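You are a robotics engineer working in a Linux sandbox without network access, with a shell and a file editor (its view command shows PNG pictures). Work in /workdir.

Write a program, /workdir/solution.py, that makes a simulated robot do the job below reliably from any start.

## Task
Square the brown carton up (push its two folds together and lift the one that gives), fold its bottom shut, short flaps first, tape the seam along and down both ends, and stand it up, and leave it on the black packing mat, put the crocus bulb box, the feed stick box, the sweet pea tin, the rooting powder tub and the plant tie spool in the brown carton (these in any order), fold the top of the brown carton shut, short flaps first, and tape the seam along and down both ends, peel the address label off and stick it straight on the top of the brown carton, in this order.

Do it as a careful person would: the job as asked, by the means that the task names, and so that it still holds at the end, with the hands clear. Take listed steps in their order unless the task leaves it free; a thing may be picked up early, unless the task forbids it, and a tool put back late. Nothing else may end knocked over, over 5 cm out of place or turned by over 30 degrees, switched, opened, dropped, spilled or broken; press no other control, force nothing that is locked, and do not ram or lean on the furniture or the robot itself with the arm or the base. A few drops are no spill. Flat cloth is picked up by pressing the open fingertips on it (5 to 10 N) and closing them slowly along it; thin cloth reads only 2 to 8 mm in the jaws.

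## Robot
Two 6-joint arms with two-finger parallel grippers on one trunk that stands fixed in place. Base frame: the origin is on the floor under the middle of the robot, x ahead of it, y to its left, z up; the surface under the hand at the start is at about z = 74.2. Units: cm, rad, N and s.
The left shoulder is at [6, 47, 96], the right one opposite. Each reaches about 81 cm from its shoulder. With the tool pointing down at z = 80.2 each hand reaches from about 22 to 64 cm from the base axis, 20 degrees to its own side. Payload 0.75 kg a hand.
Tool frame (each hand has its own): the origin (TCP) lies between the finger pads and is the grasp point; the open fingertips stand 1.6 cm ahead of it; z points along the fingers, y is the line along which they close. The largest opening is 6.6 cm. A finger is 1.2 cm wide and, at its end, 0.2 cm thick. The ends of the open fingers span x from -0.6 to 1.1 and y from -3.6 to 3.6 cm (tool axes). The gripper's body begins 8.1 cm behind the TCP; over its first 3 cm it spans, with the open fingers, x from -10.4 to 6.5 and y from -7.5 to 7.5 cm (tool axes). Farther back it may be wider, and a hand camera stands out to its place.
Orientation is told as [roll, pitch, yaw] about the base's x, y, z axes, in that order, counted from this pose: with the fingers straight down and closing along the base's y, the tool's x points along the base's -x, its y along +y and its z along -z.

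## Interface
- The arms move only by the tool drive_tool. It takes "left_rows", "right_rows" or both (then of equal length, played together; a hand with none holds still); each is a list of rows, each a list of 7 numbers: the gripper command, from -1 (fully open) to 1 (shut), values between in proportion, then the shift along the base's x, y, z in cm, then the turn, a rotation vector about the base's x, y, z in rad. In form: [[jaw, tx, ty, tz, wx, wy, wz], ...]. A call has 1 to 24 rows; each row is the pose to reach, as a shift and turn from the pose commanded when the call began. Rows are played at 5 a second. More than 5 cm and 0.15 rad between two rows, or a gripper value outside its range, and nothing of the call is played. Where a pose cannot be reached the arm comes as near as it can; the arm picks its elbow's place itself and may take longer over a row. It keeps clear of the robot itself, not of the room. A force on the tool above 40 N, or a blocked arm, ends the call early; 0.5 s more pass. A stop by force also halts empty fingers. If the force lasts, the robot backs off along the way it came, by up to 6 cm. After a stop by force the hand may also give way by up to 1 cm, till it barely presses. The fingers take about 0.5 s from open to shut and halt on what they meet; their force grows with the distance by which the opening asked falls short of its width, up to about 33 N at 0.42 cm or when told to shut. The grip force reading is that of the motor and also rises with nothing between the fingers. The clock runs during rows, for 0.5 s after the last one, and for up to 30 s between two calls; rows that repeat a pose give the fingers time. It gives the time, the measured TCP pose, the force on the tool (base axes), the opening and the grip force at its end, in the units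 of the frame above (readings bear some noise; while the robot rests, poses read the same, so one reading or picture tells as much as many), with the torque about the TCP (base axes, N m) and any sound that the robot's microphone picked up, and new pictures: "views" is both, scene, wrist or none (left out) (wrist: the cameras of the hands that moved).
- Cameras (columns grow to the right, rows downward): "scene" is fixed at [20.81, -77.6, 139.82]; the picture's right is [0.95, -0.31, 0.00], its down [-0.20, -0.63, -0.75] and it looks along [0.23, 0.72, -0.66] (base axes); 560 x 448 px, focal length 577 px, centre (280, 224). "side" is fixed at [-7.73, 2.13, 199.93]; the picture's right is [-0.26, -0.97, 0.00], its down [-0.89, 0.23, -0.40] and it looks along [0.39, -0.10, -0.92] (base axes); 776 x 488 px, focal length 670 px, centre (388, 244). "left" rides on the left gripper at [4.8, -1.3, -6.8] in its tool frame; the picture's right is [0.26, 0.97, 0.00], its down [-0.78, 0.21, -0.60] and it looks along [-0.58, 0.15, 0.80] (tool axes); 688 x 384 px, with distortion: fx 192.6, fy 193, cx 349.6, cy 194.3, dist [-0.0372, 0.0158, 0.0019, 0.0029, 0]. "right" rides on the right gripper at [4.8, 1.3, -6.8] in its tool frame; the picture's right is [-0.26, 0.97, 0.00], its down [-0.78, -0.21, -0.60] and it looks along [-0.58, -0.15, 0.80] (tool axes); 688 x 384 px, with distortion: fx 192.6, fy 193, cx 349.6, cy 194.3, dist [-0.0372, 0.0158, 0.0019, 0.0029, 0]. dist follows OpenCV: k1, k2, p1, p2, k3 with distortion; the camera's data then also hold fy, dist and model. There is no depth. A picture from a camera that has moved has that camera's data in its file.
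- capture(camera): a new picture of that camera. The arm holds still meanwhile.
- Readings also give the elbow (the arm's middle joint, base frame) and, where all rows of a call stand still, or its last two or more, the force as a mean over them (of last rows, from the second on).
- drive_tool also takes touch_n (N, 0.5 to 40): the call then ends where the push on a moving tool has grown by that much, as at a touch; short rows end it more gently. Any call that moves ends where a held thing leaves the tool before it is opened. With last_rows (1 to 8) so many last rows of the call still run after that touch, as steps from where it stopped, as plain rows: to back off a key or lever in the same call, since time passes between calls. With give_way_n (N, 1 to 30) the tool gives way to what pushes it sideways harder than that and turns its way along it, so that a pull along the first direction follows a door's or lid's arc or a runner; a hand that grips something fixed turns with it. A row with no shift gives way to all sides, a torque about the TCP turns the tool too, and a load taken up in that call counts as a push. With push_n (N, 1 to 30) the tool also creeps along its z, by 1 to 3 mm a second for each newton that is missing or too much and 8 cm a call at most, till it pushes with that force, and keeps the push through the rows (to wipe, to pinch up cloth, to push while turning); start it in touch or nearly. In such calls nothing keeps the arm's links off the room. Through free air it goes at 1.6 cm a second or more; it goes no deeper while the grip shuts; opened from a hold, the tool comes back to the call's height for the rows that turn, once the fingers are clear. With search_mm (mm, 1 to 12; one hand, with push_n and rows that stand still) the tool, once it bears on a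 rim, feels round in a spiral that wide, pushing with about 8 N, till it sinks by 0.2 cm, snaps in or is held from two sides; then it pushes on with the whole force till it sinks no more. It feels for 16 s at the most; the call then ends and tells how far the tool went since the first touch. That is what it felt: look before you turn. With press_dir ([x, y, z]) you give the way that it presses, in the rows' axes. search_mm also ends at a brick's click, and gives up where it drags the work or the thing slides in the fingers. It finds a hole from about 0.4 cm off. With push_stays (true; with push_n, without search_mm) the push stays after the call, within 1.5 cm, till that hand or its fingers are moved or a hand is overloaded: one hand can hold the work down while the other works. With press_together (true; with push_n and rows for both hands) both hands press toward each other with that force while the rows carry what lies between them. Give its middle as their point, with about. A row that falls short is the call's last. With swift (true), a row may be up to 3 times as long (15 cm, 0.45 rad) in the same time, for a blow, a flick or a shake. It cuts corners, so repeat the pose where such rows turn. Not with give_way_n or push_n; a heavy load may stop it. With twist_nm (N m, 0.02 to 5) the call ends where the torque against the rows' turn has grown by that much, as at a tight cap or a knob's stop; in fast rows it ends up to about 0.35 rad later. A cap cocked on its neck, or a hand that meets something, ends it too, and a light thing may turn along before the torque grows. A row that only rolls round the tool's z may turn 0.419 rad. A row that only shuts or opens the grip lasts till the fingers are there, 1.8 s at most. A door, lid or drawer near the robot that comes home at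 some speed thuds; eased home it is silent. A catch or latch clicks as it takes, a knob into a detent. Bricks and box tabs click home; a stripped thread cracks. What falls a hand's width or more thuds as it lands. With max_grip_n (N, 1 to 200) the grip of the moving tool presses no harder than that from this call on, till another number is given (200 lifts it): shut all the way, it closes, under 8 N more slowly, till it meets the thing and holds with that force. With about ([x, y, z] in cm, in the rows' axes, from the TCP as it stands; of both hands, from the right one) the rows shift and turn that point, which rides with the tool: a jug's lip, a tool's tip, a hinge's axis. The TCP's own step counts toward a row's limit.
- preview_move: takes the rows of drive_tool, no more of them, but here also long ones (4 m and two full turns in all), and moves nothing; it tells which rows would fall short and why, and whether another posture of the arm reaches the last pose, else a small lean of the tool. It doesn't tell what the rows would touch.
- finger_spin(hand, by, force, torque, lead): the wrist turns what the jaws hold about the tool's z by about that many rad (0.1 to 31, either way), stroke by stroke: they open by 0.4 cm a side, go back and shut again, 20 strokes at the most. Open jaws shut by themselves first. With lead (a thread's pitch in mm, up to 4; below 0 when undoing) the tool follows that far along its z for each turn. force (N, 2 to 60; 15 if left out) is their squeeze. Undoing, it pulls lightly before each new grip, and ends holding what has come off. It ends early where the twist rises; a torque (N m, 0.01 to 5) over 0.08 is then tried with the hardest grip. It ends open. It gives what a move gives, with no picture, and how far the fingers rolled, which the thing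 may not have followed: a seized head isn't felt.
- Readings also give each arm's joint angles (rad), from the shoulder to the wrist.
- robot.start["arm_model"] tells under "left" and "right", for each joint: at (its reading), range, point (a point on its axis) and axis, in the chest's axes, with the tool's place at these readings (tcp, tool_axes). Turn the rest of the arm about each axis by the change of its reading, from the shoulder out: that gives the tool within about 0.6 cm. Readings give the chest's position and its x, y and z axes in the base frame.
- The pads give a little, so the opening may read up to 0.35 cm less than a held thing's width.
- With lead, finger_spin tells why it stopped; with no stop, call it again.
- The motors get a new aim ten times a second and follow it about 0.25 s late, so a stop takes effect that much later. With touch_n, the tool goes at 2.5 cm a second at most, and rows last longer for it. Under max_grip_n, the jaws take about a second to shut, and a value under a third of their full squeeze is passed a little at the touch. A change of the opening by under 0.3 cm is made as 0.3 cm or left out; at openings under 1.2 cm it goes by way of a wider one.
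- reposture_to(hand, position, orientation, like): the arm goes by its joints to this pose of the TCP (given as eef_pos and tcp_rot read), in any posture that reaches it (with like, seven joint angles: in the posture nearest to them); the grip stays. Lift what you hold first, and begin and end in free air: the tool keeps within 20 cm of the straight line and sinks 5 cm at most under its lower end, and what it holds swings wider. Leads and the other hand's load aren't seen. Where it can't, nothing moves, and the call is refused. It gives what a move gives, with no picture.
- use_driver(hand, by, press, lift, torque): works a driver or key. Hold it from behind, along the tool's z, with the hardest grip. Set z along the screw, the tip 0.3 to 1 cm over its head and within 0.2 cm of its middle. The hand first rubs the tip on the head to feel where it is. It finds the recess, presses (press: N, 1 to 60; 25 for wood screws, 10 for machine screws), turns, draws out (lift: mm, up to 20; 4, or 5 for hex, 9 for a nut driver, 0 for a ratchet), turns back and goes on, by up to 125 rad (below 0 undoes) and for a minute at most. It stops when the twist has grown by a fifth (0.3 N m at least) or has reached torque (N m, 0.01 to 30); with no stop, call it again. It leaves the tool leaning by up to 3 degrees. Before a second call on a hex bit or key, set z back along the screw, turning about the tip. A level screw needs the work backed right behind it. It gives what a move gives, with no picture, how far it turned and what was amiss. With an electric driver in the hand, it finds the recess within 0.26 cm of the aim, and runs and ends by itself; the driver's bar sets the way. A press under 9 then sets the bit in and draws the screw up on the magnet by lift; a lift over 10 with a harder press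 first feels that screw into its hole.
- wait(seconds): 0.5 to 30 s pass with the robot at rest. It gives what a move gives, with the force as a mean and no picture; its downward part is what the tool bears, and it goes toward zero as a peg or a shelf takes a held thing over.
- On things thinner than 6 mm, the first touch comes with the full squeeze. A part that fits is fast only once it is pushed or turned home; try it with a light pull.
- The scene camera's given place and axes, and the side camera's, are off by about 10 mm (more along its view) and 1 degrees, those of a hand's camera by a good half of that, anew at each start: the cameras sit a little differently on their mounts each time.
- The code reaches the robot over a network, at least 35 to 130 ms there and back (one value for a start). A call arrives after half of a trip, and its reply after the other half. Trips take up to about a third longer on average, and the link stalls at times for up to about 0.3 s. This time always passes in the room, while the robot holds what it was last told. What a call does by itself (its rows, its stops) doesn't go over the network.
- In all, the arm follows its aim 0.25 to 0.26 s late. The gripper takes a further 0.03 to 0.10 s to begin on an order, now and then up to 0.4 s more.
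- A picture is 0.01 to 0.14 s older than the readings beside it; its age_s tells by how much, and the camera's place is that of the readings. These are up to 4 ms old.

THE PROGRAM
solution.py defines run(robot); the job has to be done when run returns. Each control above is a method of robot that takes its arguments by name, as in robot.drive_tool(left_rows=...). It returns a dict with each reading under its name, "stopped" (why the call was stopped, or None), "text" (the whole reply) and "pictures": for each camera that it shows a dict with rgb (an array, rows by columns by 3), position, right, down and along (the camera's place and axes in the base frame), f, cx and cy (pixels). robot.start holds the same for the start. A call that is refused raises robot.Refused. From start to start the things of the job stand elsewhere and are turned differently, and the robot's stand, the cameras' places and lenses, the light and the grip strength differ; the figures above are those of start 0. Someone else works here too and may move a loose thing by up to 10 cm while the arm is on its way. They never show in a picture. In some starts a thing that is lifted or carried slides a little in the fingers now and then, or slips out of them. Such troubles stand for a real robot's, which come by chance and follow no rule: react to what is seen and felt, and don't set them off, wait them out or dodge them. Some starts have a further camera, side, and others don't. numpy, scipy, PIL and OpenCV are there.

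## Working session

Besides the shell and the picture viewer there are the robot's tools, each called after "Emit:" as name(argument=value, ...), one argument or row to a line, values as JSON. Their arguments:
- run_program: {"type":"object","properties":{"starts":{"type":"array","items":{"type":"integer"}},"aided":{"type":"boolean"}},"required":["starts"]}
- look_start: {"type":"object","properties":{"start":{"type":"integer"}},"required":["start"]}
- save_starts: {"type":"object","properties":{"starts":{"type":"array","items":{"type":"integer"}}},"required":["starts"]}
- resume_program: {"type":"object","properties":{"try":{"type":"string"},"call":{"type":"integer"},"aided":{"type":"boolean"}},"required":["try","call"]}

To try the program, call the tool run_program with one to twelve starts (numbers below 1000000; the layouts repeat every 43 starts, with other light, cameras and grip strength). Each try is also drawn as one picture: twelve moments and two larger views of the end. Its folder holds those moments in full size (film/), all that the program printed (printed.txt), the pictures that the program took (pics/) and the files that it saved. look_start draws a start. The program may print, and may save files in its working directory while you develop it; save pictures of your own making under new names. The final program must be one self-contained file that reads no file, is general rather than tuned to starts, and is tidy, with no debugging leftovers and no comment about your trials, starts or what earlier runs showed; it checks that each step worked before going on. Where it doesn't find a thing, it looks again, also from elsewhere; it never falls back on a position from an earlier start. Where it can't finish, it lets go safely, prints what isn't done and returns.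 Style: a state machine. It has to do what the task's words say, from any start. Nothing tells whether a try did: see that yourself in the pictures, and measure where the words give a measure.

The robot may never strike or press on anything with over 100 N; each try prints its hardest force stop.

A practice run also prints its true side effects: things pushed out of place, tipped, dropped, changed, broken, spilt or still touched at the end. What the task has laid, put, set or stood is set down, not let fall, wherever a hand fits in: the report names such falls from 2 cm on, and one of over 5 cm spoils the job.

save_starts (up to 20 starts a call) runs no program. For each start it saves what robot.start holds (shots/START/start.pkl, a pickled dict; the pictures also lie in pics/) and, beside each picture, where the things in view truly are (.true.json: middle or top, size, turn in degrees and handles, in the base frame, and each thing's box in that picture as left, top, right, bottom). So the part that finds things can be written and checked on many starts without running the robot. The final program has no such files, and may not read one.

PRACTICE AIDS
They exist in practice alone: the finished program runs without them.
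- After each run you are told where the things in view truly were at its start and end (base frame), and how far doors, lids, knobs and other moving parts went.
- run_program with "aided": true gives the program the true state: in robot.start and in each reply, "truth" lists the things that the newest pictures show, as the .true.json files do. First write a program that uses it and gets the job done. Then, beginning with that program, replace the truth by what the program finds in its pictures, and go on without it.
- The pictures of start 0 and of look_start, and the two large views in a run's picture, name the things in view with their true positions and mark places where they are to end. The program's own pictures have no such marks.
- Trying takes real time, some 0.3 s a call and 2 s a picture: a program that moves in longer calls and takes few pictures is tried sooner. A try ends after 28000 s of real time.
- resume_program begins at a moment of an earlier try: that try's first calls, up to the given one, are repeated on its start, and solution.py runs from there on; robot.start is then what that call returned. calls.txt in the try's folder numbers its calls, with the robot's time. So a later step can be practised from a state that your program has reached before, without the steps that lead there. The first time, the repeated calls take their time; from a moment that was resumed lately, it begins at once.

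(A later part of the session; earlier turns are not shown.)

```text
truly, at the start (base frame, cm): brown carton middle [32.4, -9.3, 74.4], turned -87.0 degrees; black packing mat top [38.5, -7.0, 74.2], turned 90.0 degrees; crocus bulb box middle [30.1, 32.7, 76.0], turned -86.0 degrees; brown carton inside top [28.0, -9.5, 82.0], turned -87.0 degrees; feed stick box middle [38.9, 23.7, 75.2], turned -78.0 degrees; sweet pea tin middle [48.6, 21.8, 75.1], turned -119.0 degrees; rooting powder tub middle [58.0, 9.4, 76.0], turned 161.0 degrees; plant tie spool middle [54.8, -5.5, 76.2], turned 98.0 degrees; address label middle [58.1, -17.0, 81.5], turned -96.0 degrees; brown carton left wall middle [32.3, -5.8, 75.0], turned to 2.0 degrees (shut 90.0, open 0.0); brown carton back wall middle [33.1, -24.3, 75.3], turned to 178.0 degrees (shut 90.0, open 0.0); brown carton left bottom flap middle [23.8, -6.2, 75.0], turned to 0.0 degrees (shut 90.0, open 0.0); brown carton front bottom flap middle [23.6, -9.8, 74.4], turned to 0.0 degrees (shut 90.0, open 0.0); brown carton left top flap middle [40.8, -5.4, 75.0], turned to 0.0 degrees (shut 90.0, open 0.0); brown carton front top flap middle [41.3, -8.9, 74.4], turned to 0.0 degrees (shut 90.0, open 0.0); brown carton back bottom flap middle [24.3, -24.7, 75.3], turned to 0.0 degrees (shut 90.0, open 0.0)
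truly, at the end (base frame, cm): brown carton middle [39.7, -3.1, 79.4], turned -164.0 degrees; black packing mat top [38.5, -7.0, 74.2], turned 90.0 degrees; crocus bulb box middle [39.3, 0.9, 76.9], turned -165.0 degrees; brown carton inside top [37.6, 4.3, 75.0], turned -164.0 degrees; feed stick box middle [36.9, 8.2, 76.1], turned -166.0 degrees; rooting powder tub middle [38.7, 1.7, 80.9], turned 56.0 degrees; plant tie spool middle [37.3, 7.7, 81.5], turned -9.0 degrees; address label middle [58.1, -17.0, 81.5], turned -96.0 degrees; brown carton front top flap middle [38.7, 0.6, 84.5], turned to 90.1 degrees (shut 90.0, open 0.0); brown carton back top flap middle [37.2, 8.1, 84.5], turned to 90.3 degrees (shut 90.0, open 0.0); brown carton right top flap middle [30.9, 2.2, 84.1], turned to 90.4 degrees (shut 90.0, open 0.0); brown carton back wall middle [36.1, 11.8, 79.4], turned to 87.8 degrees (shut 90.0, open 0.0); hanging planter middle [57.0, 41.0, 121.1], turned 90.0 degrees; brown carton left top flap middle [45.0, 6.5, 83.9], turned to 92.6 degrees (shut 90.0, open 0.0); brown carton right wall middle [27.2, 1.3, 79.4], turned to 92.2 degrees (shut 90.0, open 0.0); brown carton front bottom flap middle [38.7, 0.6, 74.4], turned to 90.0 degrees (shut 90.0, open 0.0)
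truly, parts that move: brown carton left wall turns from 90 (shut) to 0 (open) degrees: 2 at the start, 2 to 134 on the way, 92.2 at the end; brown carton back wall turns from 90 (shut) to 0 (open) degrees: 178 at the start, 46 to 178 on the way, 87.8 at the end; brown carton left bottom flap turns from 90 (shut) to 0 (open) degrees: 0 at the start, 0 to 157 on the way, 89.7 at the end; brown carton front bottom flap turns from 90 (shut) to 0 (open) degrees: 0 at the start, -0.1 to 90.4 on the way, 90 at the end; brown carton left top flap turns from 90 (shut) to 0 (open) degrees: 0 at the start, -0.7 to 159.9 on the way, 92.6 at the end; brown carton front top flap turns from 90 (shut) to 0 (open) degrees: 0 at the start, -71.8 to 90.3 on the way, 90.1 at the end; brown carton back bottom flap turns from 90 (shut) to 0 (open) degrees: 0 at the start, -3 to 90.4 on the way, 90 at the end; brown carton back top flap turns from 90 (shut) to 0 (open) degrees: 0 at the start, -69.2 to 90.4 on the way, 90.3 at the end
08:05:04 square_up: the fold did not give
 square_up: a finger slipped over a fold
 square_up: the fold did not give
 square_up: the fold did not give
 square_up: the fold did not give
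 end #881 t1287 real 860

start 37: the program ran to its end; ended at 1102 s after 658 calls; force stops 0; side effects: none; picture: runs/105_start37/film.png
truly, at the start (base frame, cm): brown carton middle [37.5, -10.4, 74.4], turned -93.0 degrees; black packing mat top [38.5, -12.0, 74.2], turned 90.0 degrees; crocus bulb box middle [38.4, 30.0, 76.0], turned -127.0 degrees; brown carton inside top [33.0, -10.2, 82.0], turned -93.0 degrees; feed stick box middle [41.0, 17.9, 75.2], turned -88.0 degrees; sweet pea tin middle [55.4, 24.9, 75.1], turned 88.0 degrees; rooting powder tub middle [50.6, 13.8, 76.0], turned -79.0 degrees; plant tie spool middle [55.0, -10.4, 76.1], turned 97.0 degrees; address label middle [58.3, -24.0, 81.5], turned -90.0 degrees; brown carton back wall middle [36.8, -25.4, 75.3], turned to 178.0 degrees (shut 90.0, open 0.0); brown carton back bottom flap middle [27.9, -25.0, 75.3], turned to 0.0 degrees (shut 90.0, open 0.0); brown carton right wall middle [36.6, -28.9, 74.6], turned to 2.0 degrees (shut 90.0, open 0.0); brown carton back top flap middle [45.6, -25.8, 75.3], turned to 0.0 degrees (shut 90.0, open 0.0); brown carton left wall middle [37.6, -6.9, 75.0], turned to 2.0 degrees (shut 90.0, open 0.0); brown carton front bottom flap middle [28.6, -10.0, 74.4], turned to 0.0 degrees (shut 90.0, open 0.0); brown carton front top flap middle [46.3, -10.8, 74.4], turned to 0.0 degrees (shut 90.0, open 0.0)
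truly, at the end (base frame, cm): brown carton middle [39.0, -8.5, 79.4], turned -164.0 degrees; black packing mat top [38.5, -12.0, 74.2], turned 90.0 degrees; crocus bulb box middle [38.3, -4.4, 76.9], turned 18.0 degrees; brown carton inside top [36.9, -1.1, 75.0], turned -164.0 degrees; feed stick box middle [36.8, 2.0, 76.1], turned -165.0 degrees; sweet pea tin middle [36.4, 2.0, 78.4], turned -163.0 degrees; rooting powder tub middle [38.8, -3.5, 80.9], turned -153.0 degrees; plant tie spool middle [37.0, 2.4, 81.5], turned 82.0 degrees; address label middle [58.3, -24.0, 81.5], turned -90.0 degrees; brown carton back top flap middle [36.3, 2.8, 84.5], turned to 90.5 degrees (shut 90.0, open 0.0); brown carton front top flap middle [37.9, -4.8, 84.5], turned to 90.3 degrees (shut 90.0, open 0.0); brown carton back wall middle [35.3, 6.4, 79.4], turned to 87.9 degrees (shut 90.0, open 0.0); brown carton right top flap middle [30.1, -3.2, 83.8], turned to 94.6 degrees (shut 90.0, open 0.0); brown carton left top flap middle [44.2, 1.1, 83.7], turned to 96.4 degrees (shut 90.0, open 0.0); hanging planter middle [57.0, 36.0, 121.1], turned 90.0 degrees; brown carton right wall middle [26.4, -4.1, 79.4], turned to 92.1 degrees (shut 90.0, open 0.0)
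truly, parts that move: brown carton back wall turns from 90 (shut) to 0 (open) degrees: 178 at the start, 45 to 178 on the way, 87.9 at the end; brown carton back bottom flap turns from 90 (shut) to 0 (open) degrees: 0 at the start, -1.9 to 90.4 on the way, 90 at the end; brown carton right wall turns from 90 (shut) to 0 (open) degrees: 2 at the start, 2 to 135 on the way, 92.1 at the end; brown carton back top flap turns from 90 (shut) to 0 (open) degrees: 0 at the start, -73.7 to 90.5 on the way, 90.5 at the end; brown carton left wall turns from 90 (shut) to 0 (open) degrees: 2 at the start, 2 to 135 on the way, 92.1 at the end; brown carton front bottom flap turns from 90 (shut) to 0 (open) degrees: 0 at the start, 0 to 90.4 on the way, 90 at the end; brown carton front top flap turns from 90 (shut) to 0 (open) degrees: 0 at the start, -72.4 to 90.5 on the way, 90.3 at the end; brown carton left bottom flap turns from 90 (shut) to 0 (open) degrees: 0 at the start, 0 to 160.4 on the way, 89.7 at the end
08:04:51 pack: the feed stick box has moved
 fold_short_flaps: a short flap still stands
 seal: the roller does not get round the corner
 end #658 t1102 real 832

start 81: the program ran to its end; ended at 961 s after 566 calls; force stops 0; side effects: none; picture: runs/105_start81/film.png
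truly, at the start (base frame, cm): brown carton middle [38.5, 0.5, 74.4], turned -90.0 degrees; black packing mat top [38.5, -7.0, 74.2], turned 90.0 degrees; crocus bulb box middle [42.2, 19.1, 76.1], turned 167.0 degrees; brown carton inside top [34.0, 0.5, 82.0], turned -90.0 degrees; feed stick box middle [40.1, 32.0, 75.2], turned 94.0 degrees; sweet pea tin middle [56.8, 1.0, 75.2], turned -118.0 degrees; rooting powder tub middle [51.4, 30.5, 76.0], turned -148.0 degrees; plant tie spool middle [54.8, 9.7, 76.2], turned -179.0 degrees; address label middle [61.5, -17.0, 81.5], turned -90.0 degrees; hanging planter middle [57.0, 41.0, 121.1], turned 90.0 degrees; brown carton back bottom flap middle [29.6, -14.5, 75.3], turned to 0.0 degrees (shut 90.0, open 0.0); brown carton back wall middle [38.5, -14.5, 75.3], turned to 178.0 degrees (shut 90.0, open 0.0); brown carton left wall middle [38.5, 4.0, 75.0], turned to 2.0 degrees (shut 90.0, open 0.0); brown carton left top flap middle [47.0, 4.0, 75.0], turned to 0.0 degrees (shut 90.0, open 0.0); brown carton front bottom flap middle [29.6, 0.5, 74.4], turned to 0.0 degrees (shut 90.0, open 0.0); brown carton left bottom flap middle [30.0, 4.0, 75.0], turned to 0.0 degrees (shut 90.0, open 0.0)
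truly, at the end (base frame, cm): brown carton middle [39.4, -3.6, 79.4], turned -165.0 degrees; black packing mat top [38.5, -7.0, 74.2], turned 90.0 degrees; crocus bulb box middle [38.8, 0.3, 76.9], turned 17.0 degrees; brown carton inside top [37.3, 3.8, 75.0], turned -165.0 degrees; feed stick box middle [36.8, 6.8, 76.1], turned 16.0 degrees; sweet pea tin middle [36.3, 6.7, 78.4], turned -163.0 degrees; rooting powder tub middle [38.3, 1.2, 80.9], turned 75.0 degrees; plant tie spool middle [37.0, 7.1, 81.5], turned 107.0 degrees; address label middle [61.5, -17.0, 81.5], turned -90.0 degrees; brown carton front top flap middle [38.4, 0.1, 84.5], turned to 90.1 degrees (shut 90.0, open 0.0); brown carton back top flap middle [36.9, 7.7, 84.5], turned to 90.3 degrees (shut 90.0, open 0.0); brown carton right top flap middle [30.5, 1.8, 83.9], turned to 93.0 degrees (shut 90.0, open 0.0); brown carton back wall middle [35.9, 11.4, 79.4], turned to 87.8 degrees (shut 90.0, open 0.0); brown carton left top flap middle [44.7, 6.0, 83.9], turned to 92.9 degrees (shut 90.0, open 0.0); hanging planter middle [57.0, 41.0, 121.1], turned 90.0 degrees; brown carton right wall middle [26.8, 0.9, 79.4], turned to 92.2 degrees (shut 90.0, open 0.0)
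truly, parts that move: brown carton back bottom flap turns from 90 (shut) to 0 (open) degrees: 0 at the start, -1.5 to 90.4 on the way, 90 at the end; brown carton back wall turns from 90 (shut) to 0 (open) degrees: 178 at the start, 45 to 178 on the way, 87.8 at the end; brown carton left wall turns from 90 (shut) to 0 (open) degrees: 2 at the start, 2 to 135 on the way, 92.2 at the end; brown carton left top flap turns from 90 (shut) to 0 (open) degrees: 0 at the start, -0.4 to 156.7 on the way, 92.9 at the end; brown carton front bottom flap turns from 90 (shut) to 0 (open) degrees: 0 at the start, 0 to 90.4 on the way, 90 at the end; brown carton left bottom flap turns from 90 (shut) to 0 (open) degrees: 0 at the start, 0 to 171.7 on the way, 89.7 at the end; brown carton back top flap turns from 90 (shut) to 0 (open) degrees: 0 at the start, -73.2 to 90.4 on the way, 90.3 at the end; brown carton right bottom flap turns from 90 (shut) to 0 (open) degrees: -0 at the start, -0 to 155.6 on the way, 89.7 at the end
08:04:50 pack: the crocus bulb box has moved
 end #566 t961 real 728

start 60: the program ran to its end; ended at 722 s after 535 calls; force stops 1, the hardest at 50 N; side effects: none; picture: runs/105_start60/film.png
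truly, at the start (base frame, cm): brown carton middle [43.5, -14.5, 74.4], turned -90.0 degrees; black packing mat top [43.5, -22.0, 74.2], turned 90.0 degrees; crocus bulb box middle [36.0, 7.0, 76.0], turned -87.0 degrees; brown carton inside top [39.0, -14.5, 82.0], turned -90.0 degrees; feed stick box middle [44.6, 16.6, 75.2], turned 74.0 degrees; sweet pea tin middle [60.1, 10.6, 75.1], turned 23.0 degrees; rooting powder tub middle [37.4, 16.3, 76.0], turned 176.0 degrees; plant tie spool middle [48.0, 5.6, 76.0], turned 43.0 degrees; address label middle [66.5, -32.0, 81.5], turned -90.0 degrees; brown carton front bottom flap middle [34.6, -14.5, 74.4], turned to 0.0 degrees (shut 90.0, open 0.0); brown carton left bottom flap middle [35.0, -11.0, 75.0], turned to 0.0 degrees (shut 90.0, open 0.0); brown carton back bottom flap middle [34.6, -29.5, 75.3], turned to 0.0 degrees (shut 90.0, open 0.0); brown carton left wall middle [43.5, -11.0, 75.0], turned to 2.0 degrees (shut 90.0, open 0.0); brown carton back wall middle [43.5, -29.5, 75.3], turned to 178.0 degrees (shut 90.0, open 0.0); brown carton right bottom flap middle [35.0, -33.0, 74.6], turned to -0.0 degrees (shut 90.0, open 0.0); brown carton right wall middle [43.5, -33.0, 74.6], turned to 2.0 degrees (shut 90.0, open 0.0)
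truly, at the end (base frame, cm): brown carton middle [46.5, -11.7, 86.8], turned 136.0 degrees; crocus bulb box middle [37.0, 27.0, 76.0], turned -33.0 degrees; brown carton inside top [41.3, -17.3, 91.3], turned 136.0 degrees; feed stick box middle [44.6, 16.6, 75.2], turned 74.0 degrees; sweet pea tin middle [60.1, 10.6, 75.1], turned 23.0 degrees; rooting powder tub middle [37.4, 16.3, 76.0], turned 176.0 degrees; plant tie spool middle [48.0, 5.6, 76.0], turned 43.0 degrees; address label middle [66.5, -32.0, 81.5], turned -90.0 degrees; brown carton right bottom flap middle [36.3, -12.3, 91.2], turned to 95.4 degrees (shut 90.0, open 0.0); brown carton left bottom flap middle [46.7, -22.7, 91.3], turned to 93.5 degrees (shut 90.0, open 0.0); brown carton back bottom flap middle [39.1, -20.5, 91.9], turned to 90.3 degrees (shut 90.0, open 0.0); brown carton front bottom flap middle [43.9, -14.5, 91.9], turned to 90.5 degrees (shut 90.0, open 0.0); brown carton right wall middle [33.4, -9.8, 86.8], turned to 92.4 degrees (shut 90.0, open 0.0); brown carton back wall middle [36.4, -23.3, 86.8], turned to 87.6 degrees (shut 90.0, open 0.0); brown carton left wall middle [49.6, -25.2, 86.8], turned to 92.4 degrees (shut 90.0, open 0.0); brown carton right top flap middle [33.4, -9.8, 78.4], turned to 0.0 degrees (shut 90.0, open 0.0)
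truly, parts that move: brown carton front bottom flap turns from 90 (shut) to 0 (open) degrees: 0 at the start, 0 to 90.5 on the way, 90.5 at the end; brown carton left bottom flap turns from 90 (shut) to 0 (open) degrees: 0 at the start, 0 to 157 on the way, 93.5 at the end; brown carton back bottom flap turns from 90 (shut) to 0 (open) degrees: 0 at the start, -2.7 to 90.6 on the way, 90.3 at the end; brown carton left wall turns from 90 (shut) to 0 (open) degrees: 2 at the start, 2 to 135 on the way, 92.4 at the end; brown carton back wall turns from 90 (shut) to 0 (open) degrees: 178 at the start, 45 to 178 on the way, 87.6 at the end; brown carton right bottom flap turns from 90 (shut) to 0 (open) degrees: -0 at the start, -0.1 to 160 on the way, 95.4 at the end; brown carton right wall turns from 90 (shut) to 0 (open) degrees: 2 at the start, 2 to 135 on the way, 92.4 at the end; brown carton back top flap turns from 90 (shut) to 0 (open) degrees: 0 at the start, -2.3 to 8.6 on the way, -0.2 at the end
08:05:02 square_up: the fold did not give
 square_up: an arm was stopped (stopped in row 10 (left hand): the force on the tool passed its limit at 50 N (the readings are from after the stop); t square_up: the carton does not stay square
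 square_up: the fold did not give
 square_up: the fold did not give
 seal: the left arm cannot reach [ 44. -14.  95.]
 seal: the left arm cannot reach [ 47.  -8. 100.]
 seal: the left arm cannot reach [ 49.  -9. 102.]
 seal: the left arm cannot reach [ 49.  -9. 102.]
 seal: the left arm cannot reach [ 49.  -9. 102.]
 seal: the left arm cannot reach [ 49.  -9. 102.]
 Traceback Failed it did not work in 6 tries [('step', 2010)]
 end #535 t722 real 555
```

```bash
cd /workdir; wc -l src/*.py; sed -n 1,430p src/70_job.py
```

```text
   169 src/10_geometry.py
   263 src/20_arms.py
   132 src/30_routes.py
   228 src/40_cameras.py
   172 src/50_vision.py
   199 src/60_things.py
   856 src/70_job.py
  2019 total
# ---------------------------------------------------------------------------- the job

SURVEY = [(34, 16, 100, 0, 0, 0), (25, 11, 106, -15, -20, 55), (24, 15, 94, -35, 15, 55), (33, 38, 98, -35, 25, 50),
          (30, 30, 104, 0, -15, 0), (32, 35, 108, 20, -25, -60), (34, 17, 93, 35, 20, -55), (28, 42, 102, 0, 0, -25)]
PITCHES = (0, -10, -20, 10, -30, 20, -40, -50)         # of a hand that takes a thing; below 0 toward its camera
ROLLS = (0, 10, -10, 18, -18)           # of that hand; a low box yields to it
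TRIES = 6
FOLD_HEIGHTS = (0.2, 0.9), (0.3, 1.05), (0.1, 0.8), (0.35, 1.15)       # of the fingertips; the folds give only if pushed between the layers
HOVER, NEAR, FLOOR_Z = 5.0, 18.0, 75.0
SPLAYED = -40.0                         # how the long top flaps rest while the carton is packed
SLOTS = {'feed stick box': (3.4, 0.2, 16), 'crocus bulb box': (-3.0, 0.55, -12), 'sweet pea tin': (3.7, 2.75, 10),
         'rooting powder tub': (-2.8, 4.2, -5), 'plant tie spool': (3.2, 4.8, 5)}     # across, above the floor, hand's roll
CLOSING_YAW = -45.0                     # of the seam, for which both hands reach all flaps
ROLLER, GUN_MIDDLE = vec(18.6, 3.36, -0.9), vec(8.6, -0.6, -0.9)       # of the gun in the hand, in tool axes
LABEL_BALLS = np.array([[0, -1, 5, 4], [0, -3, 8, 4]])
GUN_BALLS = np.array([[*ROLLER, 3.2], [15, 1, -.9, 3.5], [8.1, -2.3, -.9, 6.2], [-4.9, 0, -.9, 2.5], [-9, 0, -.9, 2]])


def gun_tool(yaw, tilt):
    """Tool axes that stand the gun on its roller over a seam at that yaw, the handle tilted to lead the way."""
    return frame(azimuth(yaw + 90), azimuth(yaw) * sin(tilt) - Z * cos(tilt))


def label_tool(yaw, dip=22.0):
    """Tool axes with the fingers one above the other, pointing along that yaw and a little down."""
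    return leaning(-azimuth(yaw), 90 - dip, azimuth(yaw + 90))


def astride(thing, place, turn, pitch, roll=0.0):
    """A goal for the fingers on both sides of a thing that stands at place (x, y, yaw, z)."""
    x, y, yaw, z = place
    tool = about(Z, yaw + turn) @ about(X, roll) @ about(Y, pitch) @ DOWN
    return Goal(vec(x, y, z + max(0.8, thing.size[2] - 2, 0.3 + FULL_WIDTH / 2 * abs(sin(roll)))), tool)


def survey_goal(arm, x, y, z, roll, pitch, yaw):
    """A pose of the left hand, or its mirror image for the right one."""
    s = -SIGN[arm.side]
    return Goal(vec(x, s * (y + 3) - 3, z), about(Z, s * yaw) @ about(X, s * roll) @ about(Y, pitch) @ DOWN, point=ZERO)


def furniture(mat):
    """What stands fixed round a mat that has its middle there."""
    return dict(table=Solid((60, 0, TABLE_Z - 10), (200, 300, 20.2)), stand=STAND, pole=Solid((-8, 0, 120), (10, 10, 90)),
                planter=Solids(Solid(mat + vec(18.5, 48, 25 + up + 25), (width, width, 50), round=True)
                               for up, width in ((0, 19), (5, 21.5), (10, 24))),
                leaflet=Solid(mat + vec(36.5, 19, 10.5), (10, 43, 31), about(Y, 30)))


class Job:
    """The state machine. Each state is a method that returns the name of the next one."""

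    def __init__(self, link):
        self.robot = Robot(link)
        self.eyes = Eyes(self.robot)
        self.left, self.right = self.robot.arms
        self.mat, self.gun, self.label, self.carton = packing_mat(), TapeGun(), address_label(), flat_carton()
        self.goods = goods()            # those that are still to be packed
        self.in_hand = None             # (arm, thing, the goal at which it was taken)
        self.attempt = 0

    # ------------------------------------------------------------------------ looking

    def note(self, thing):
        self.robot.room[thing.name] = thing.solid()

    def viewpoint(self, arm, target, turn=0.0, distance=35.0):
        """A goal from which the hand's camera sees the target from that arm's side."""
        sight = -unit(azimuth(-SIGN[arm.side] * (105 + turn)) + Z)
        return Goal(target - distance * sight, frame(sight, -X) @ about(Y, 15), point=self.eyes.mounts[arm.side][0])

    def look_at(self, target, turn=0.0, arms=None):
        """Take pictures with all cameras, those of the hands from the first viewpoint that is free."""
        robot, goals = self.robot, {}
        for arm, more in product(arms or robot.arms, (0, 25, 50, -25, 70)):
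            goal = self.viewpoint(arm, target, turn + more)
            if arm not in goals and robot.clearance(arm, goal) > 1:
                goals[arm] = goal
        check(goals, 'there is no place to look from')
        robot.travel(goals)
        return self.eyes.look(*self.eyes.mounts)

    def search(self, thing, views):
        """Look for a thing all over the bench."""
        x, y = self.mat.pose[:2]
        taken = [self.robot.room[name] for name in ('carton', 'tape gun', 'feeder') if name != thing.name]
        return thing.find(views, (22, x + 24, y - 42, y + 60), taken)

    def see(self, thing, views):
        """Look for a thing where it was, then round there, then anywhere."""
        seen = thing.track(views) or thing.track(views, spread=3) or self.search(thing, views)
        self.note(thing)
        return seen

    def locate(self, thing, arms=None):
        """Look at a thing, again and from elsewhere till it is seen."""
        for turn in (0, 25, -20, 10):
            before = thing.centre
            views = self.look_at(at_height(before, max(82, thing.base + thing.size[2] - 4)), turn, arms)
            if self.see(thing, views) and norm(thing.centre - before) < 5:
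                return
        raise Failed('the %s is not to be seen' % thing.name)

    def park(self, *arms):
        self.robot.travel({arm: survey_goal(arm, *SURVEY[-1]) for arm in arms})

    # ------------------------------------------------------------------------ states

    def survey(self):
        """Look round, work out the true geometry of arms and cameras, and find all things."""
        robot, views = self.robot, []
        robot.room = dict(bench=Solid((60, 0, TABLE_Z), (200, 300, 20)), hanging=Solid((60, 36, 124), (30, 46, 52)),
                          back=Solid((80, 0, 85), (46, 90, 40)), pole=Solid((-8, 0, 120), (10, 10, 90)))
        for arm in robot.arms:
            robot.reposture(arm, arm.p + Z, DOWN, 1)
        for pose in SURVEY:
            robot.travel({arm: survey_goal(arm, *pose) for arm in robot.arms})
            views += self.eyes.look(*SIGN)
        views += self.eyes.look(*(name for name in self.eyes.mounts if name not in SIGN))
        if min(map(self.eyes.calibrate(views).get, SIGN)) < 200:
            raise Failed('the cameras do not agree')
        views = views[:4] + views[8:10] + views[12:14] + views[16:]
        if not (self.carton.find(views, (22, 62, -45, 20))
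                and self.mat.track(views, (*self.carton.pose[:2], 0), 5, rounds=20)):
            raise Failed('the carton is not to be seen on its mat')
        x, y = self.mat.pose[:2]
        if not (self.gun.find(views, (22, 72, y - 42, y - 10)) and self.label.find(views, (x + 12, x + 34, y - 26, y - 4))):
            raise Failed('the tape gun or the label is not to be seen')
        robot.room = furniture(vec(x, y, TABLE_Z))
        robot.room['feeder'] = Solid(self.label.centre + self.label.axes @ vec(1.9, 0, 0), (15.6, 13, 8), self.label.axes)
        self.note(self.carton)
        self.note(self.gun)
        for thing in self.goods:
            if not self.search(thing, views):
                raise Failed('the %s is not to be seen' % thing.name)
            self.note(thing)
        self.spot = vec(max(37.5, x - 3.5), np.clip(-10, y - 8, y + 8), 0)
        self.stage = vec(max(27.5, x - 11.5), self.spot[1] + 23, TABLE_Z)
        return 'make_room'

    def at_fold(self, arm, pose, height=0.0, out=0.0, lean=14.0, along=0.0):
        """A goal for the edges of the left fingertips, or the right hand's outer pad, at a fold of the flat carton."""
        side = azimuth(pose[2] - 90 * SIGN[arm.side])
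        place = vec(*pose[:2], MAT_Z + height) + (18.55 + out) * side
        if arm is self.left:
            return Goal(place, leaning(side, lean, -side), 5.3, TIP + 0.6 * X)
        return Goal(place + along * azimuth(pose[2]), leaning(side, 14, -azimuth(pose[2])), FULL_WIDTH, TIP - 3.3 * Y)

    def square_up(self):
        """Slide the flat carton to the middle of the mat, push its folds together and lift the right one."""
        robot, left, right = self.robot, self.left, self.right
        self.locate(self.carton)
        start, (x, y, _) = self.carton.pose, self.mat.pose

        def room(pose, outs, *posture):
            return min(sum(min(robot.clearance(arm, self.at_fold(arm, pose, -0.5, out, *posture), ['table', 'carton']), 0.5)
                           for arm in robot.arms) for out in outs)

        lean, along = max(product(range(-1, 30, 3), (0, -2.4, 2.4)),
                          key=lambda posture: room(start, (0, 1.2), *posture) - abs(posture[0] - 8) / 100)
        end = max((vec(max(39, x - 2.5) + dx, y + dy, 0) for dx in (0, 2, -2) for dy in (0, -1, 1, -2, 2)),
                  key=lambda pose: room(pose, (0, 2), 14, along))
        heights = {}

        def squeeze(arm, share, force, lift=0.0, out=0.0):
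            pose = start + (end - start) * share
            place, tool = self.at_fold(arm, pose, heights[arm], out, lean + (14 - lean) * share, along)[:2]
            inward = azimuth(pose[2] + 90 * SIGN[arm.side]) - SIGN[arm.side] * lift / 37 * Z
            return place + (vec(0, lift ** 2 / 74, lift) if arm is right else -0.04 * lift * Z), tool, force * inward

        def take_folds(share, above_mat):
            for height in (1.4, 0.7):
                heights.update({left: height, right: height})
                robot.move_both(lambda arm: [squeeze(arm, share, 0, out=0.9)], step=1.2)
            robot.feel(robot.arms, -Z, 2.4)
            heights.update({arm: arm.at[2] - MAT_Z + height for arm, height in zip(robot.arms, above_mat)})
            robot.move_both(lambda arm: [(squeeze(arm, share, 0, out=0.9)[0] + 0.6 * Z,), squeeze(arm, share, 0, out=0.5)])
            robot.settle(*robot.arms, within=0.1)
            dbg('beside')
            robot.move_both(lambda arm: [squeeze(arm, share, 0), squeeze(arm, share, 4)], touching=True, step=0.4)
            dbg('touch %.2f' % norm(left.at - right.at))
            return norm(left.at - right.at)

        robot.travel({arm: self.at_fold(arm, start, 3.5, 0.9, lean, along) for arm in robot.arms}, gap=1.2)
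        take_folds(0, (0.05, 0.55))
        heights[left] -= 0.3
        robot.move_both(lambda arm: [squeeze(arm, share, 4) for share in np.linspace(0, 1, 10)], touching=True)
        dbg('flat %.2f' % norm(left.at - right.at))
        check(norm(left.at - right.at) > 36.7, 'a finger slipped over a fold')
        self.carton.pose = end
        self.note(self.carton)
        for above_mat in FOLD_HEIGHTS:
            robot.move_both(lambda arm: [squeeze(arm, 1, 0), squeeze(arm, 1, 0, out=0.9)], touching=True, step=1)
            flat = take_folds(1, above_mat)
            for force in range(6, 23, 2) if flat > 36.7 else ():
                robot.move_both(lambda arm: [squeeze(arm, 1, force, 5.3)], touching=True, step=0.6)
                given = flat - norm(left.at - right.at)
                if given > 0.4:
                    dbg('f%d %.2f' % (force, given))
                    check(given < 2, 'a finger slipped over a fold')
                    self.bend_over()
                    return 'stand_on_top'
            dbg('no')
            robot.move_both(lambda arm: [squeeze(arm, 1, 6)], touching=True, step=1)
        raise Failed('the fold did not give')

    def bend_over(self):
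        """Lead the lifted fold on and well past upright, so that the tube springs back to square."""
        robot, left, right = self.robot, self.left, self.right
        first = at_height(left.at, left.wanted[2] + 0.35)
        pinned, x = first - Y * np.clip(first[1] + 9, 0, 9), right.wanted[0]

        def pin(angle):
            share = (cos(22) - cos(angle)) / (cos(22) - cos(70))
            return first + (pinned - first + 0.25 * Z) * share, leaning(Y, 14 + 11 * share, -Y)

        def corner(angle, down=0.0):
            return vec(x, pin(min(angle, 70))[0][1] - 22 - 15 * cos(angle), MAT_Z + 0.35 + 15 * sin(angle) - down)

        robot.move_both(lambda arm: [(*pin(angle), -force * Y) if arm is left else (corner(angle), None, force * Y)
                                     for angle, force in zip(range(25, 71, 3), [6, 4, 3] + [1.5] * 13)], touching=True)
        dbg('70')
        robot.play({left: left.line(*[(pinned + (0.25 + share * 0.4) * Z, leaning(Y, 25 + 13 * share, -Y)) for share in np.linspace(0, 1, 8)]),
                    right: right.line(*[(corner(70 + 22 * share, 0.3 * share), leaning(-Y, 14 - 8 * share, -X), ZERO)
                                        for share in np.linspace(0, 1, 9)[1:]], (corner(92, 1.3),), step=2)})
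        dbg('92')
        robot.move(left, (pinned + 2 * Y + 3 * Z, None, ZERO), (pinned + 12 * (Y + Z),))
        robot.move(right, *[(corner(*step),) for step in ((100, 1.3), (110, 1.1), (120, 0.9), (132, 0.8))], step=1, touching=True)
        dbg('132')
        robot.wait(6)
        robot.move(right, *[(corner(*step),) for step in ((120, 0.2), (110, 0), (100, -0.3))],
                   (corner(90, -3) - Y,), (corner(90, -8) - 12 * Y,), step=2)
        tube = Tube(vec(*(pinned - 11.2 * Y)[:2], 0, 90))
        self.note(tube)
        self.locate(tube)
        check(abs(tube.pose[3] - 90) < 15, 'the carton does not stay square')
        self.carton = tube

    def stand_on_top(self):
        """Take the tube by a bottom flap and stand it on its top flaps."""
        robot, right, tube = self.robot, self.right, self.carton
        along, across = tube.axes.T[:2]
        grip, tool = tube.back_wall - 5.4 * along, frame(along, -across)
        robot.travel({self.left: survey_goal(self.left, *SURVEY[-1]),
                      right: Goal(grip - 10.5 * along + 2.2 * Z, tool, 6, ZERO)})
        robot.move(right, (grip - 4 * along + 2 * Z,), (grip - 2 * along,), (grip,), step=2)
        robot.settle(right)
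        robot.set_opening(right, 0, rows=2)
        dbg('gripped')
        self.carton = carton = Carton(UPTURNED_RIM, (*self.spot[:2], CLOSING_YAW, 90 - tube.pose[3], 0, 0, 0, 0))
        end = carton.at(-7.7 * sin(carton.pose[3]), -7.7, 0.35)
        robot.move(right, (grip + 7 * Z,), (at_height(grip, 102) + 2 * Y, about(across, 35) @ tool),
                   (at_height(end, 102), frame(-Z, -carton.e)), (end + 2 * Z,), step=2.5)
        robot.move(right, (end + 0.7 * Z,), step=1)
        robot.move(right, (end - 0.1 * Z,), step=0.5, touching=True)
        dbg('down')
        robot.set_opening(right, 3.3, rows=2)
        robot.shift(right, 11 * Z)
        self.note(carton)
        return 'fold_short_flaps'

    def fold_short_flaps(self):
        carton = self.carton
        self.locate(carton)
        for which in (0, 1):
            if carton.flaps[which] < 90:
                self.fold_short_flap(which)
                carton.flaps[which] = 45
                self.locate(carton)
                check(carton.flaps_seen[which] > 40, 'a short flap still stands')
                carton.flaps[which] = 90
        return 'seal'

    def fold_short_flap(self, which):
        """Press on the flap's edge with the sloping back of a finger, then pinch it against its wall."""
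        robot, right, carton = self.robot, self.right, self.carton
        way, angle = (1, -1)[which], carton.flaps[which]
        out, hinge = way * azimuth(carton.pose[2] - carton.pose[3]), carton.at(11.15 * way)
        upright = frame(-Z, np.cross(out, Z) * way)

        def tool(lean):
            return about(np.cross(out, Z), lean) @ upright

        def on_edge(angle, force=0.0, up=0.0):
            edge = hinge + FLAP * (Z * cos(angle) - out * sin(angle))
            return edge + 2.5 * (out * cos(24) - Z * sin(24)) + up * Z, tool(42), -force * (Z + 0.2 * out)

        robot.travel({right: Goal(*on_edge(angle - 5, 0, 3)[:2], FULL_WIDTH, TIP - 3.5 * Y * np.sign(upright[:, 1] @ out))})
        robot.move(right, on_edge(angle, 0, 1))
        robot.move(right, on_edge(angle), on_edge(angle + 2, 3.5),
                   *[on_edge(step, np.interp(step, (20, 40), (7, 4.2))) for step in np.arange(angle + 12, 62, 8)],
                   *[(hinge - 5.4 * out + up * Z, tool(lean), -4.9 * Z) for up, lean in ((1.5, 29), (0.7, 10), (0.1, 0))],
                   (hinge - 4.2 * out - 3 * Z, about(np.cross(Z, upright[:, 0]), 10) @ upright), step=1, touching=True)
        robot.set_opening(right, 1.7)
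        dbg('pinched')
        robot.wait(5)
        robot.set_opening(right, 5.5)
        robot.shift(right, 12 * Z)

    def seal(self):
        """Fold the long flaps down, hold them, and tape the seam."""
        if self.attempt:
            self.carton.flaps[2:] = 20
            self.locate(self.carton)
            self.carton.flaps[2:] = np.clip(self.carton.flaps_seen[2:] - 15, SPLAYED, 20)
        self.fold_long_flaps()
        self.locate(self.carton, [self.right])
        self.take_gun()
        self.tape_seam()
        return 'put_gun_away'

    def put_gun_away(self):
        if self.in_hand:
            self.robot.move(self.left, (None, None, ZERO), (self.left.wanted + 6 * self.carton.n + 5 * Z,))
            self.put_gun_back()
        return 'turn_over' if self.carton.rim == UPTURNED_RIM else 'slide_over'

    def fold_long_flaps(self):
        """Push the flaps down in turn, the other hand steadying the carton; then the left one holds both."""
        robot, left, right, carton = self.robot, self.left, self.right, self.carton
        e, n = carton.e, carton.n
        tools = {left: leaning(0.64 * n - 0.77 * e, 50, -0.77 * n - 0.64 * e) @ about(Z, -20), right: leaning(-n, 24, -n)}
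        first = {left: carton.flaps[2], right: carton.flaps[3]}

        def on_flap(arm, angle, force=0.0, up=0.0, back=0.0, lever=5.8):
            out, late = -SIGN[arm.side] * n, np.clip((angle - 40) / 45, 0, 1)
            face = out * cos(angle) + Z * sin(angle)
            place = (carton.at(late * (1.2 if arm is right else -2.2), 0, 0.35 + up) + (7.7 + back) * out
                     + (lever - 1.3 * late) * (Z * cos(angle) - out * sin(angle)) + 0.5 * face)
            return place, tools[arm], -force * (out * cos(angle - 20 + 20 * late) + Z * sin(angle - 20 + 20 * late))

        def pushing(arm):
            return [(angle, np.interp(angle, (first[arm], first[arm] + 15, 60, 90), (2, 6, 7, 12)))
                    for angle in np.linspace(first[arm], 90, 16)]

        def steadying(force=0.0, back=0.0):
            return on_flap(left, first[left], 0, 0, back, 2)[:2] + (-force * n,)

        robot.travel({arm: Goal(*on_flap(arm, first[arm] - 10, 0, 3, 3)[:2], opening)
                      for arm, opening in ((right, FULL_WIDTH), (left, 0))})
        robot.move_both(lambda arm: [steadying(0, 2) if arm is left else on_flap(right, first[right], 0, 0, 2)])
        robot.move_both(lambda arm: [steadying(force * np.interp(angle, (30, 85), (0.7, 0.15))) if arm is left else
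                                     on_flap(right, angle, force) for angle, force in [(first[right], 0)] + pushing(right)],
                        touching=True)
        dbg('right down')
        carton.pose[:2] += n[:2] * np.clip((left.at - left.wanted) @ n, -2.5, 2.5)
        robot.move(left, steadying(0, 1), on_flap(left, first[left], 0, 0, 1),
                   *[on_flap(left, *step) for step in pushing(left)], touching=True)
        dbg('down')
        robot.play({right: right.line((right.wanted + 2.5 * e,), step=1.5),
                    left: left.line(*[on_flap(left, *step) for step in ((88, 8), (86, 4), (80, 0), (70, 0, 0.5),
                                                                        (60, 0, 1, 1), (50, 0, 2, 2))])}, free=[left])
        robot.move(left, (carton.at(-5, 2, 7), leaning(-e, 48, -Z)), opening=FULL_WIDTH)
        robot.move(left, (carton.at(-5, 1, 3), None, -2 * Z), (carton.at(-5, 0, 0.55), None, -16 * Z), step=1, touching=True)
        robot.move(right, (None, None, ZERO), (right.wanted + 5 * Z - 3 * n,))
        dbg('held')
        carton.flaps[:] = 90
        self.note(carton)

    def turn_over(self):
        """Take the carton by two opposite corners, roll it over in the air and stand it on its taped bottom."""
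        robot, carton = self.robot, self.carton
        self.locate(carton)
        start, end = carton.at(0, 0, -6.7), at_height(self.spot, MAT_Z + 7)
        top = vec(min(start[0], end[0], 38) - 1, (start[1] + end[1]) / 2, 94.5)
        over = about(carton.e - carton.n, 180) @ carton.axes
        landed = about(Z, CLOSING_YAW - carton.pose[2]) @ over

        def at_corner(arm, middle, axes, pitch, force=10.0, out=0.0):
            e, n, up = axes.T
            corner, inward = SIGN[arm.side] * (HALF_LENGTH * e - HALF_WIDTH * n), SIGN[arm.side] * unit(n - e)
            return (middle + corner + inward * (3.3 - out - 0.6 * abs(sin(pitch))),
                    frame(inward * cos(pitch) - up * sin(pitch), up), -force * unit(corner))

        def hold(steps, **options):
            robot.move_both(lambda arm: [at_corner(arm, *step) for step in steps], touching=True, step=9, **options)

        robot.travel({arm: Goal(*at_corner(arm, start, carton.axes, 30, 0, 6)[:2]) for arm in robot.arms})
        robot.settle(*robot.arms)
        hold([(start, carton.axes, 30, 0, out) for out in (4, 2, 1.2, 0.6, 0.2)]
             + [(start, carton.axes, 30, force) for force in (2, 5, 8, 10, 10)])
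        span = norm(self.left.at - self.right.at)
        dbg('held %.2f' % span)
        hold([(start + (top - start) * [t * t, t * t, t], carton.axes, 30 - 20 * t) for t in np.linspace(0, 1, 9)]
             + [(top, about(carton.e - carton.n, angle) @ carton.axes, 10 * cos(angle)) for angle in range(5, 181, 5)])
        dbg('rolled %.2f' % norm(self.left.at - self.right.at))
        hold([(end + (top - end) * [t * t, t * t, t], between((end, landed), (top, over), t)[1], 28 * t - 38)
              for t in np.linspace(1, 0.04, 13)] + [(end - down * Z, landed, -38) for down in (0, 0.4, 0.8, 0.8)])
        dbg('landed %.2f' % norm(self.left.at - self.right.at))
        hold([(end + up * Z, landed, -38, force, out)
              for force, out, up in ((5, 0, -0.4), (0, 0, 0), (0, 1, 0), (0, 3, 0), (0, 5, 1), (0, 7, 4), (0, 8, 8), (0, 8, 12))])
        self.carton = Carton(UPRIGHT_RIM, (*end[:2], CLOSING_YAW + 90, 0, 0, 0, 0, 0))
        self.note(self.carton)
        return 'open_top'

    def open_top(self):
        """Bend the long top flaps outward, to make way for the hand."""
        robot, carton = self.robot, self.carton
        self.locate(carton)

        def in_flap(arm, angle, force=0.0, up=0.0):
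            out = -SIGN[arm.side] * carton.n
            face = out * cos(angle) - Z * sin(angle)
            return (carton.at(0, 0, up) + 7.5 * out + 5.5 * (out * sin(angle) + Z * cos(angle)) - 0.6 * face,
                    leaning(out, 40, out), force * face)

        robot.travel({arm: Goal(*in_flap(arm, -25, 0, 6)[:2], 0) for arm in robot.arms})
        robot.settle(*robot.arms)
        robot.move_both(lambda arm: [in_flap(arm, -25), in_flap(arm, -10, 1)]
                        + [in_flap(arm, angle, 2) for angle in np.linspace(0, 75, 9)], touching=True, step=1.5)
        dbg('splayed')
        robot.wait(2)
        robot.move_both(lambda arm: [in_flap(arm, 55, 0, 1), in_flap(arm, 20, 0, 3), in_flap(arm, 20, 0, 9)], step=2)
        carton.flaps[2:] = SPLAYED
        self.note(carton)
        self.locate(carton)
        check(carton.flaps_seen[2:].mean() < -15, 'the long top flaps are still in the way')
        return 'swing_round'

    def swing_round(self):
        """Take the carton by an end wall and turn it on the mat to where it is packed and shut."""
        robot, right, carton = self.robot, self.right, self.carton
        start, end = carton.pose[:3], vec(*self.spot[:2], CLOSING_YAW + 180)

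        def on_wall(share, up):
            x, y, yaw = start + (end - start) * share
            return vec(x, y, carton.rim + up) - 11.2 * azimuth(yaw), leaning(-azimuth(yaw + 90), 12, azimuth(yaw + 90))

        robot.travel({self.left: survey_goal(self.left, *SURVEY[-1]), right: Goal(*on_wall(0, 10), 5)})
        robot.move(right, on_wall(0, -0.3))
```

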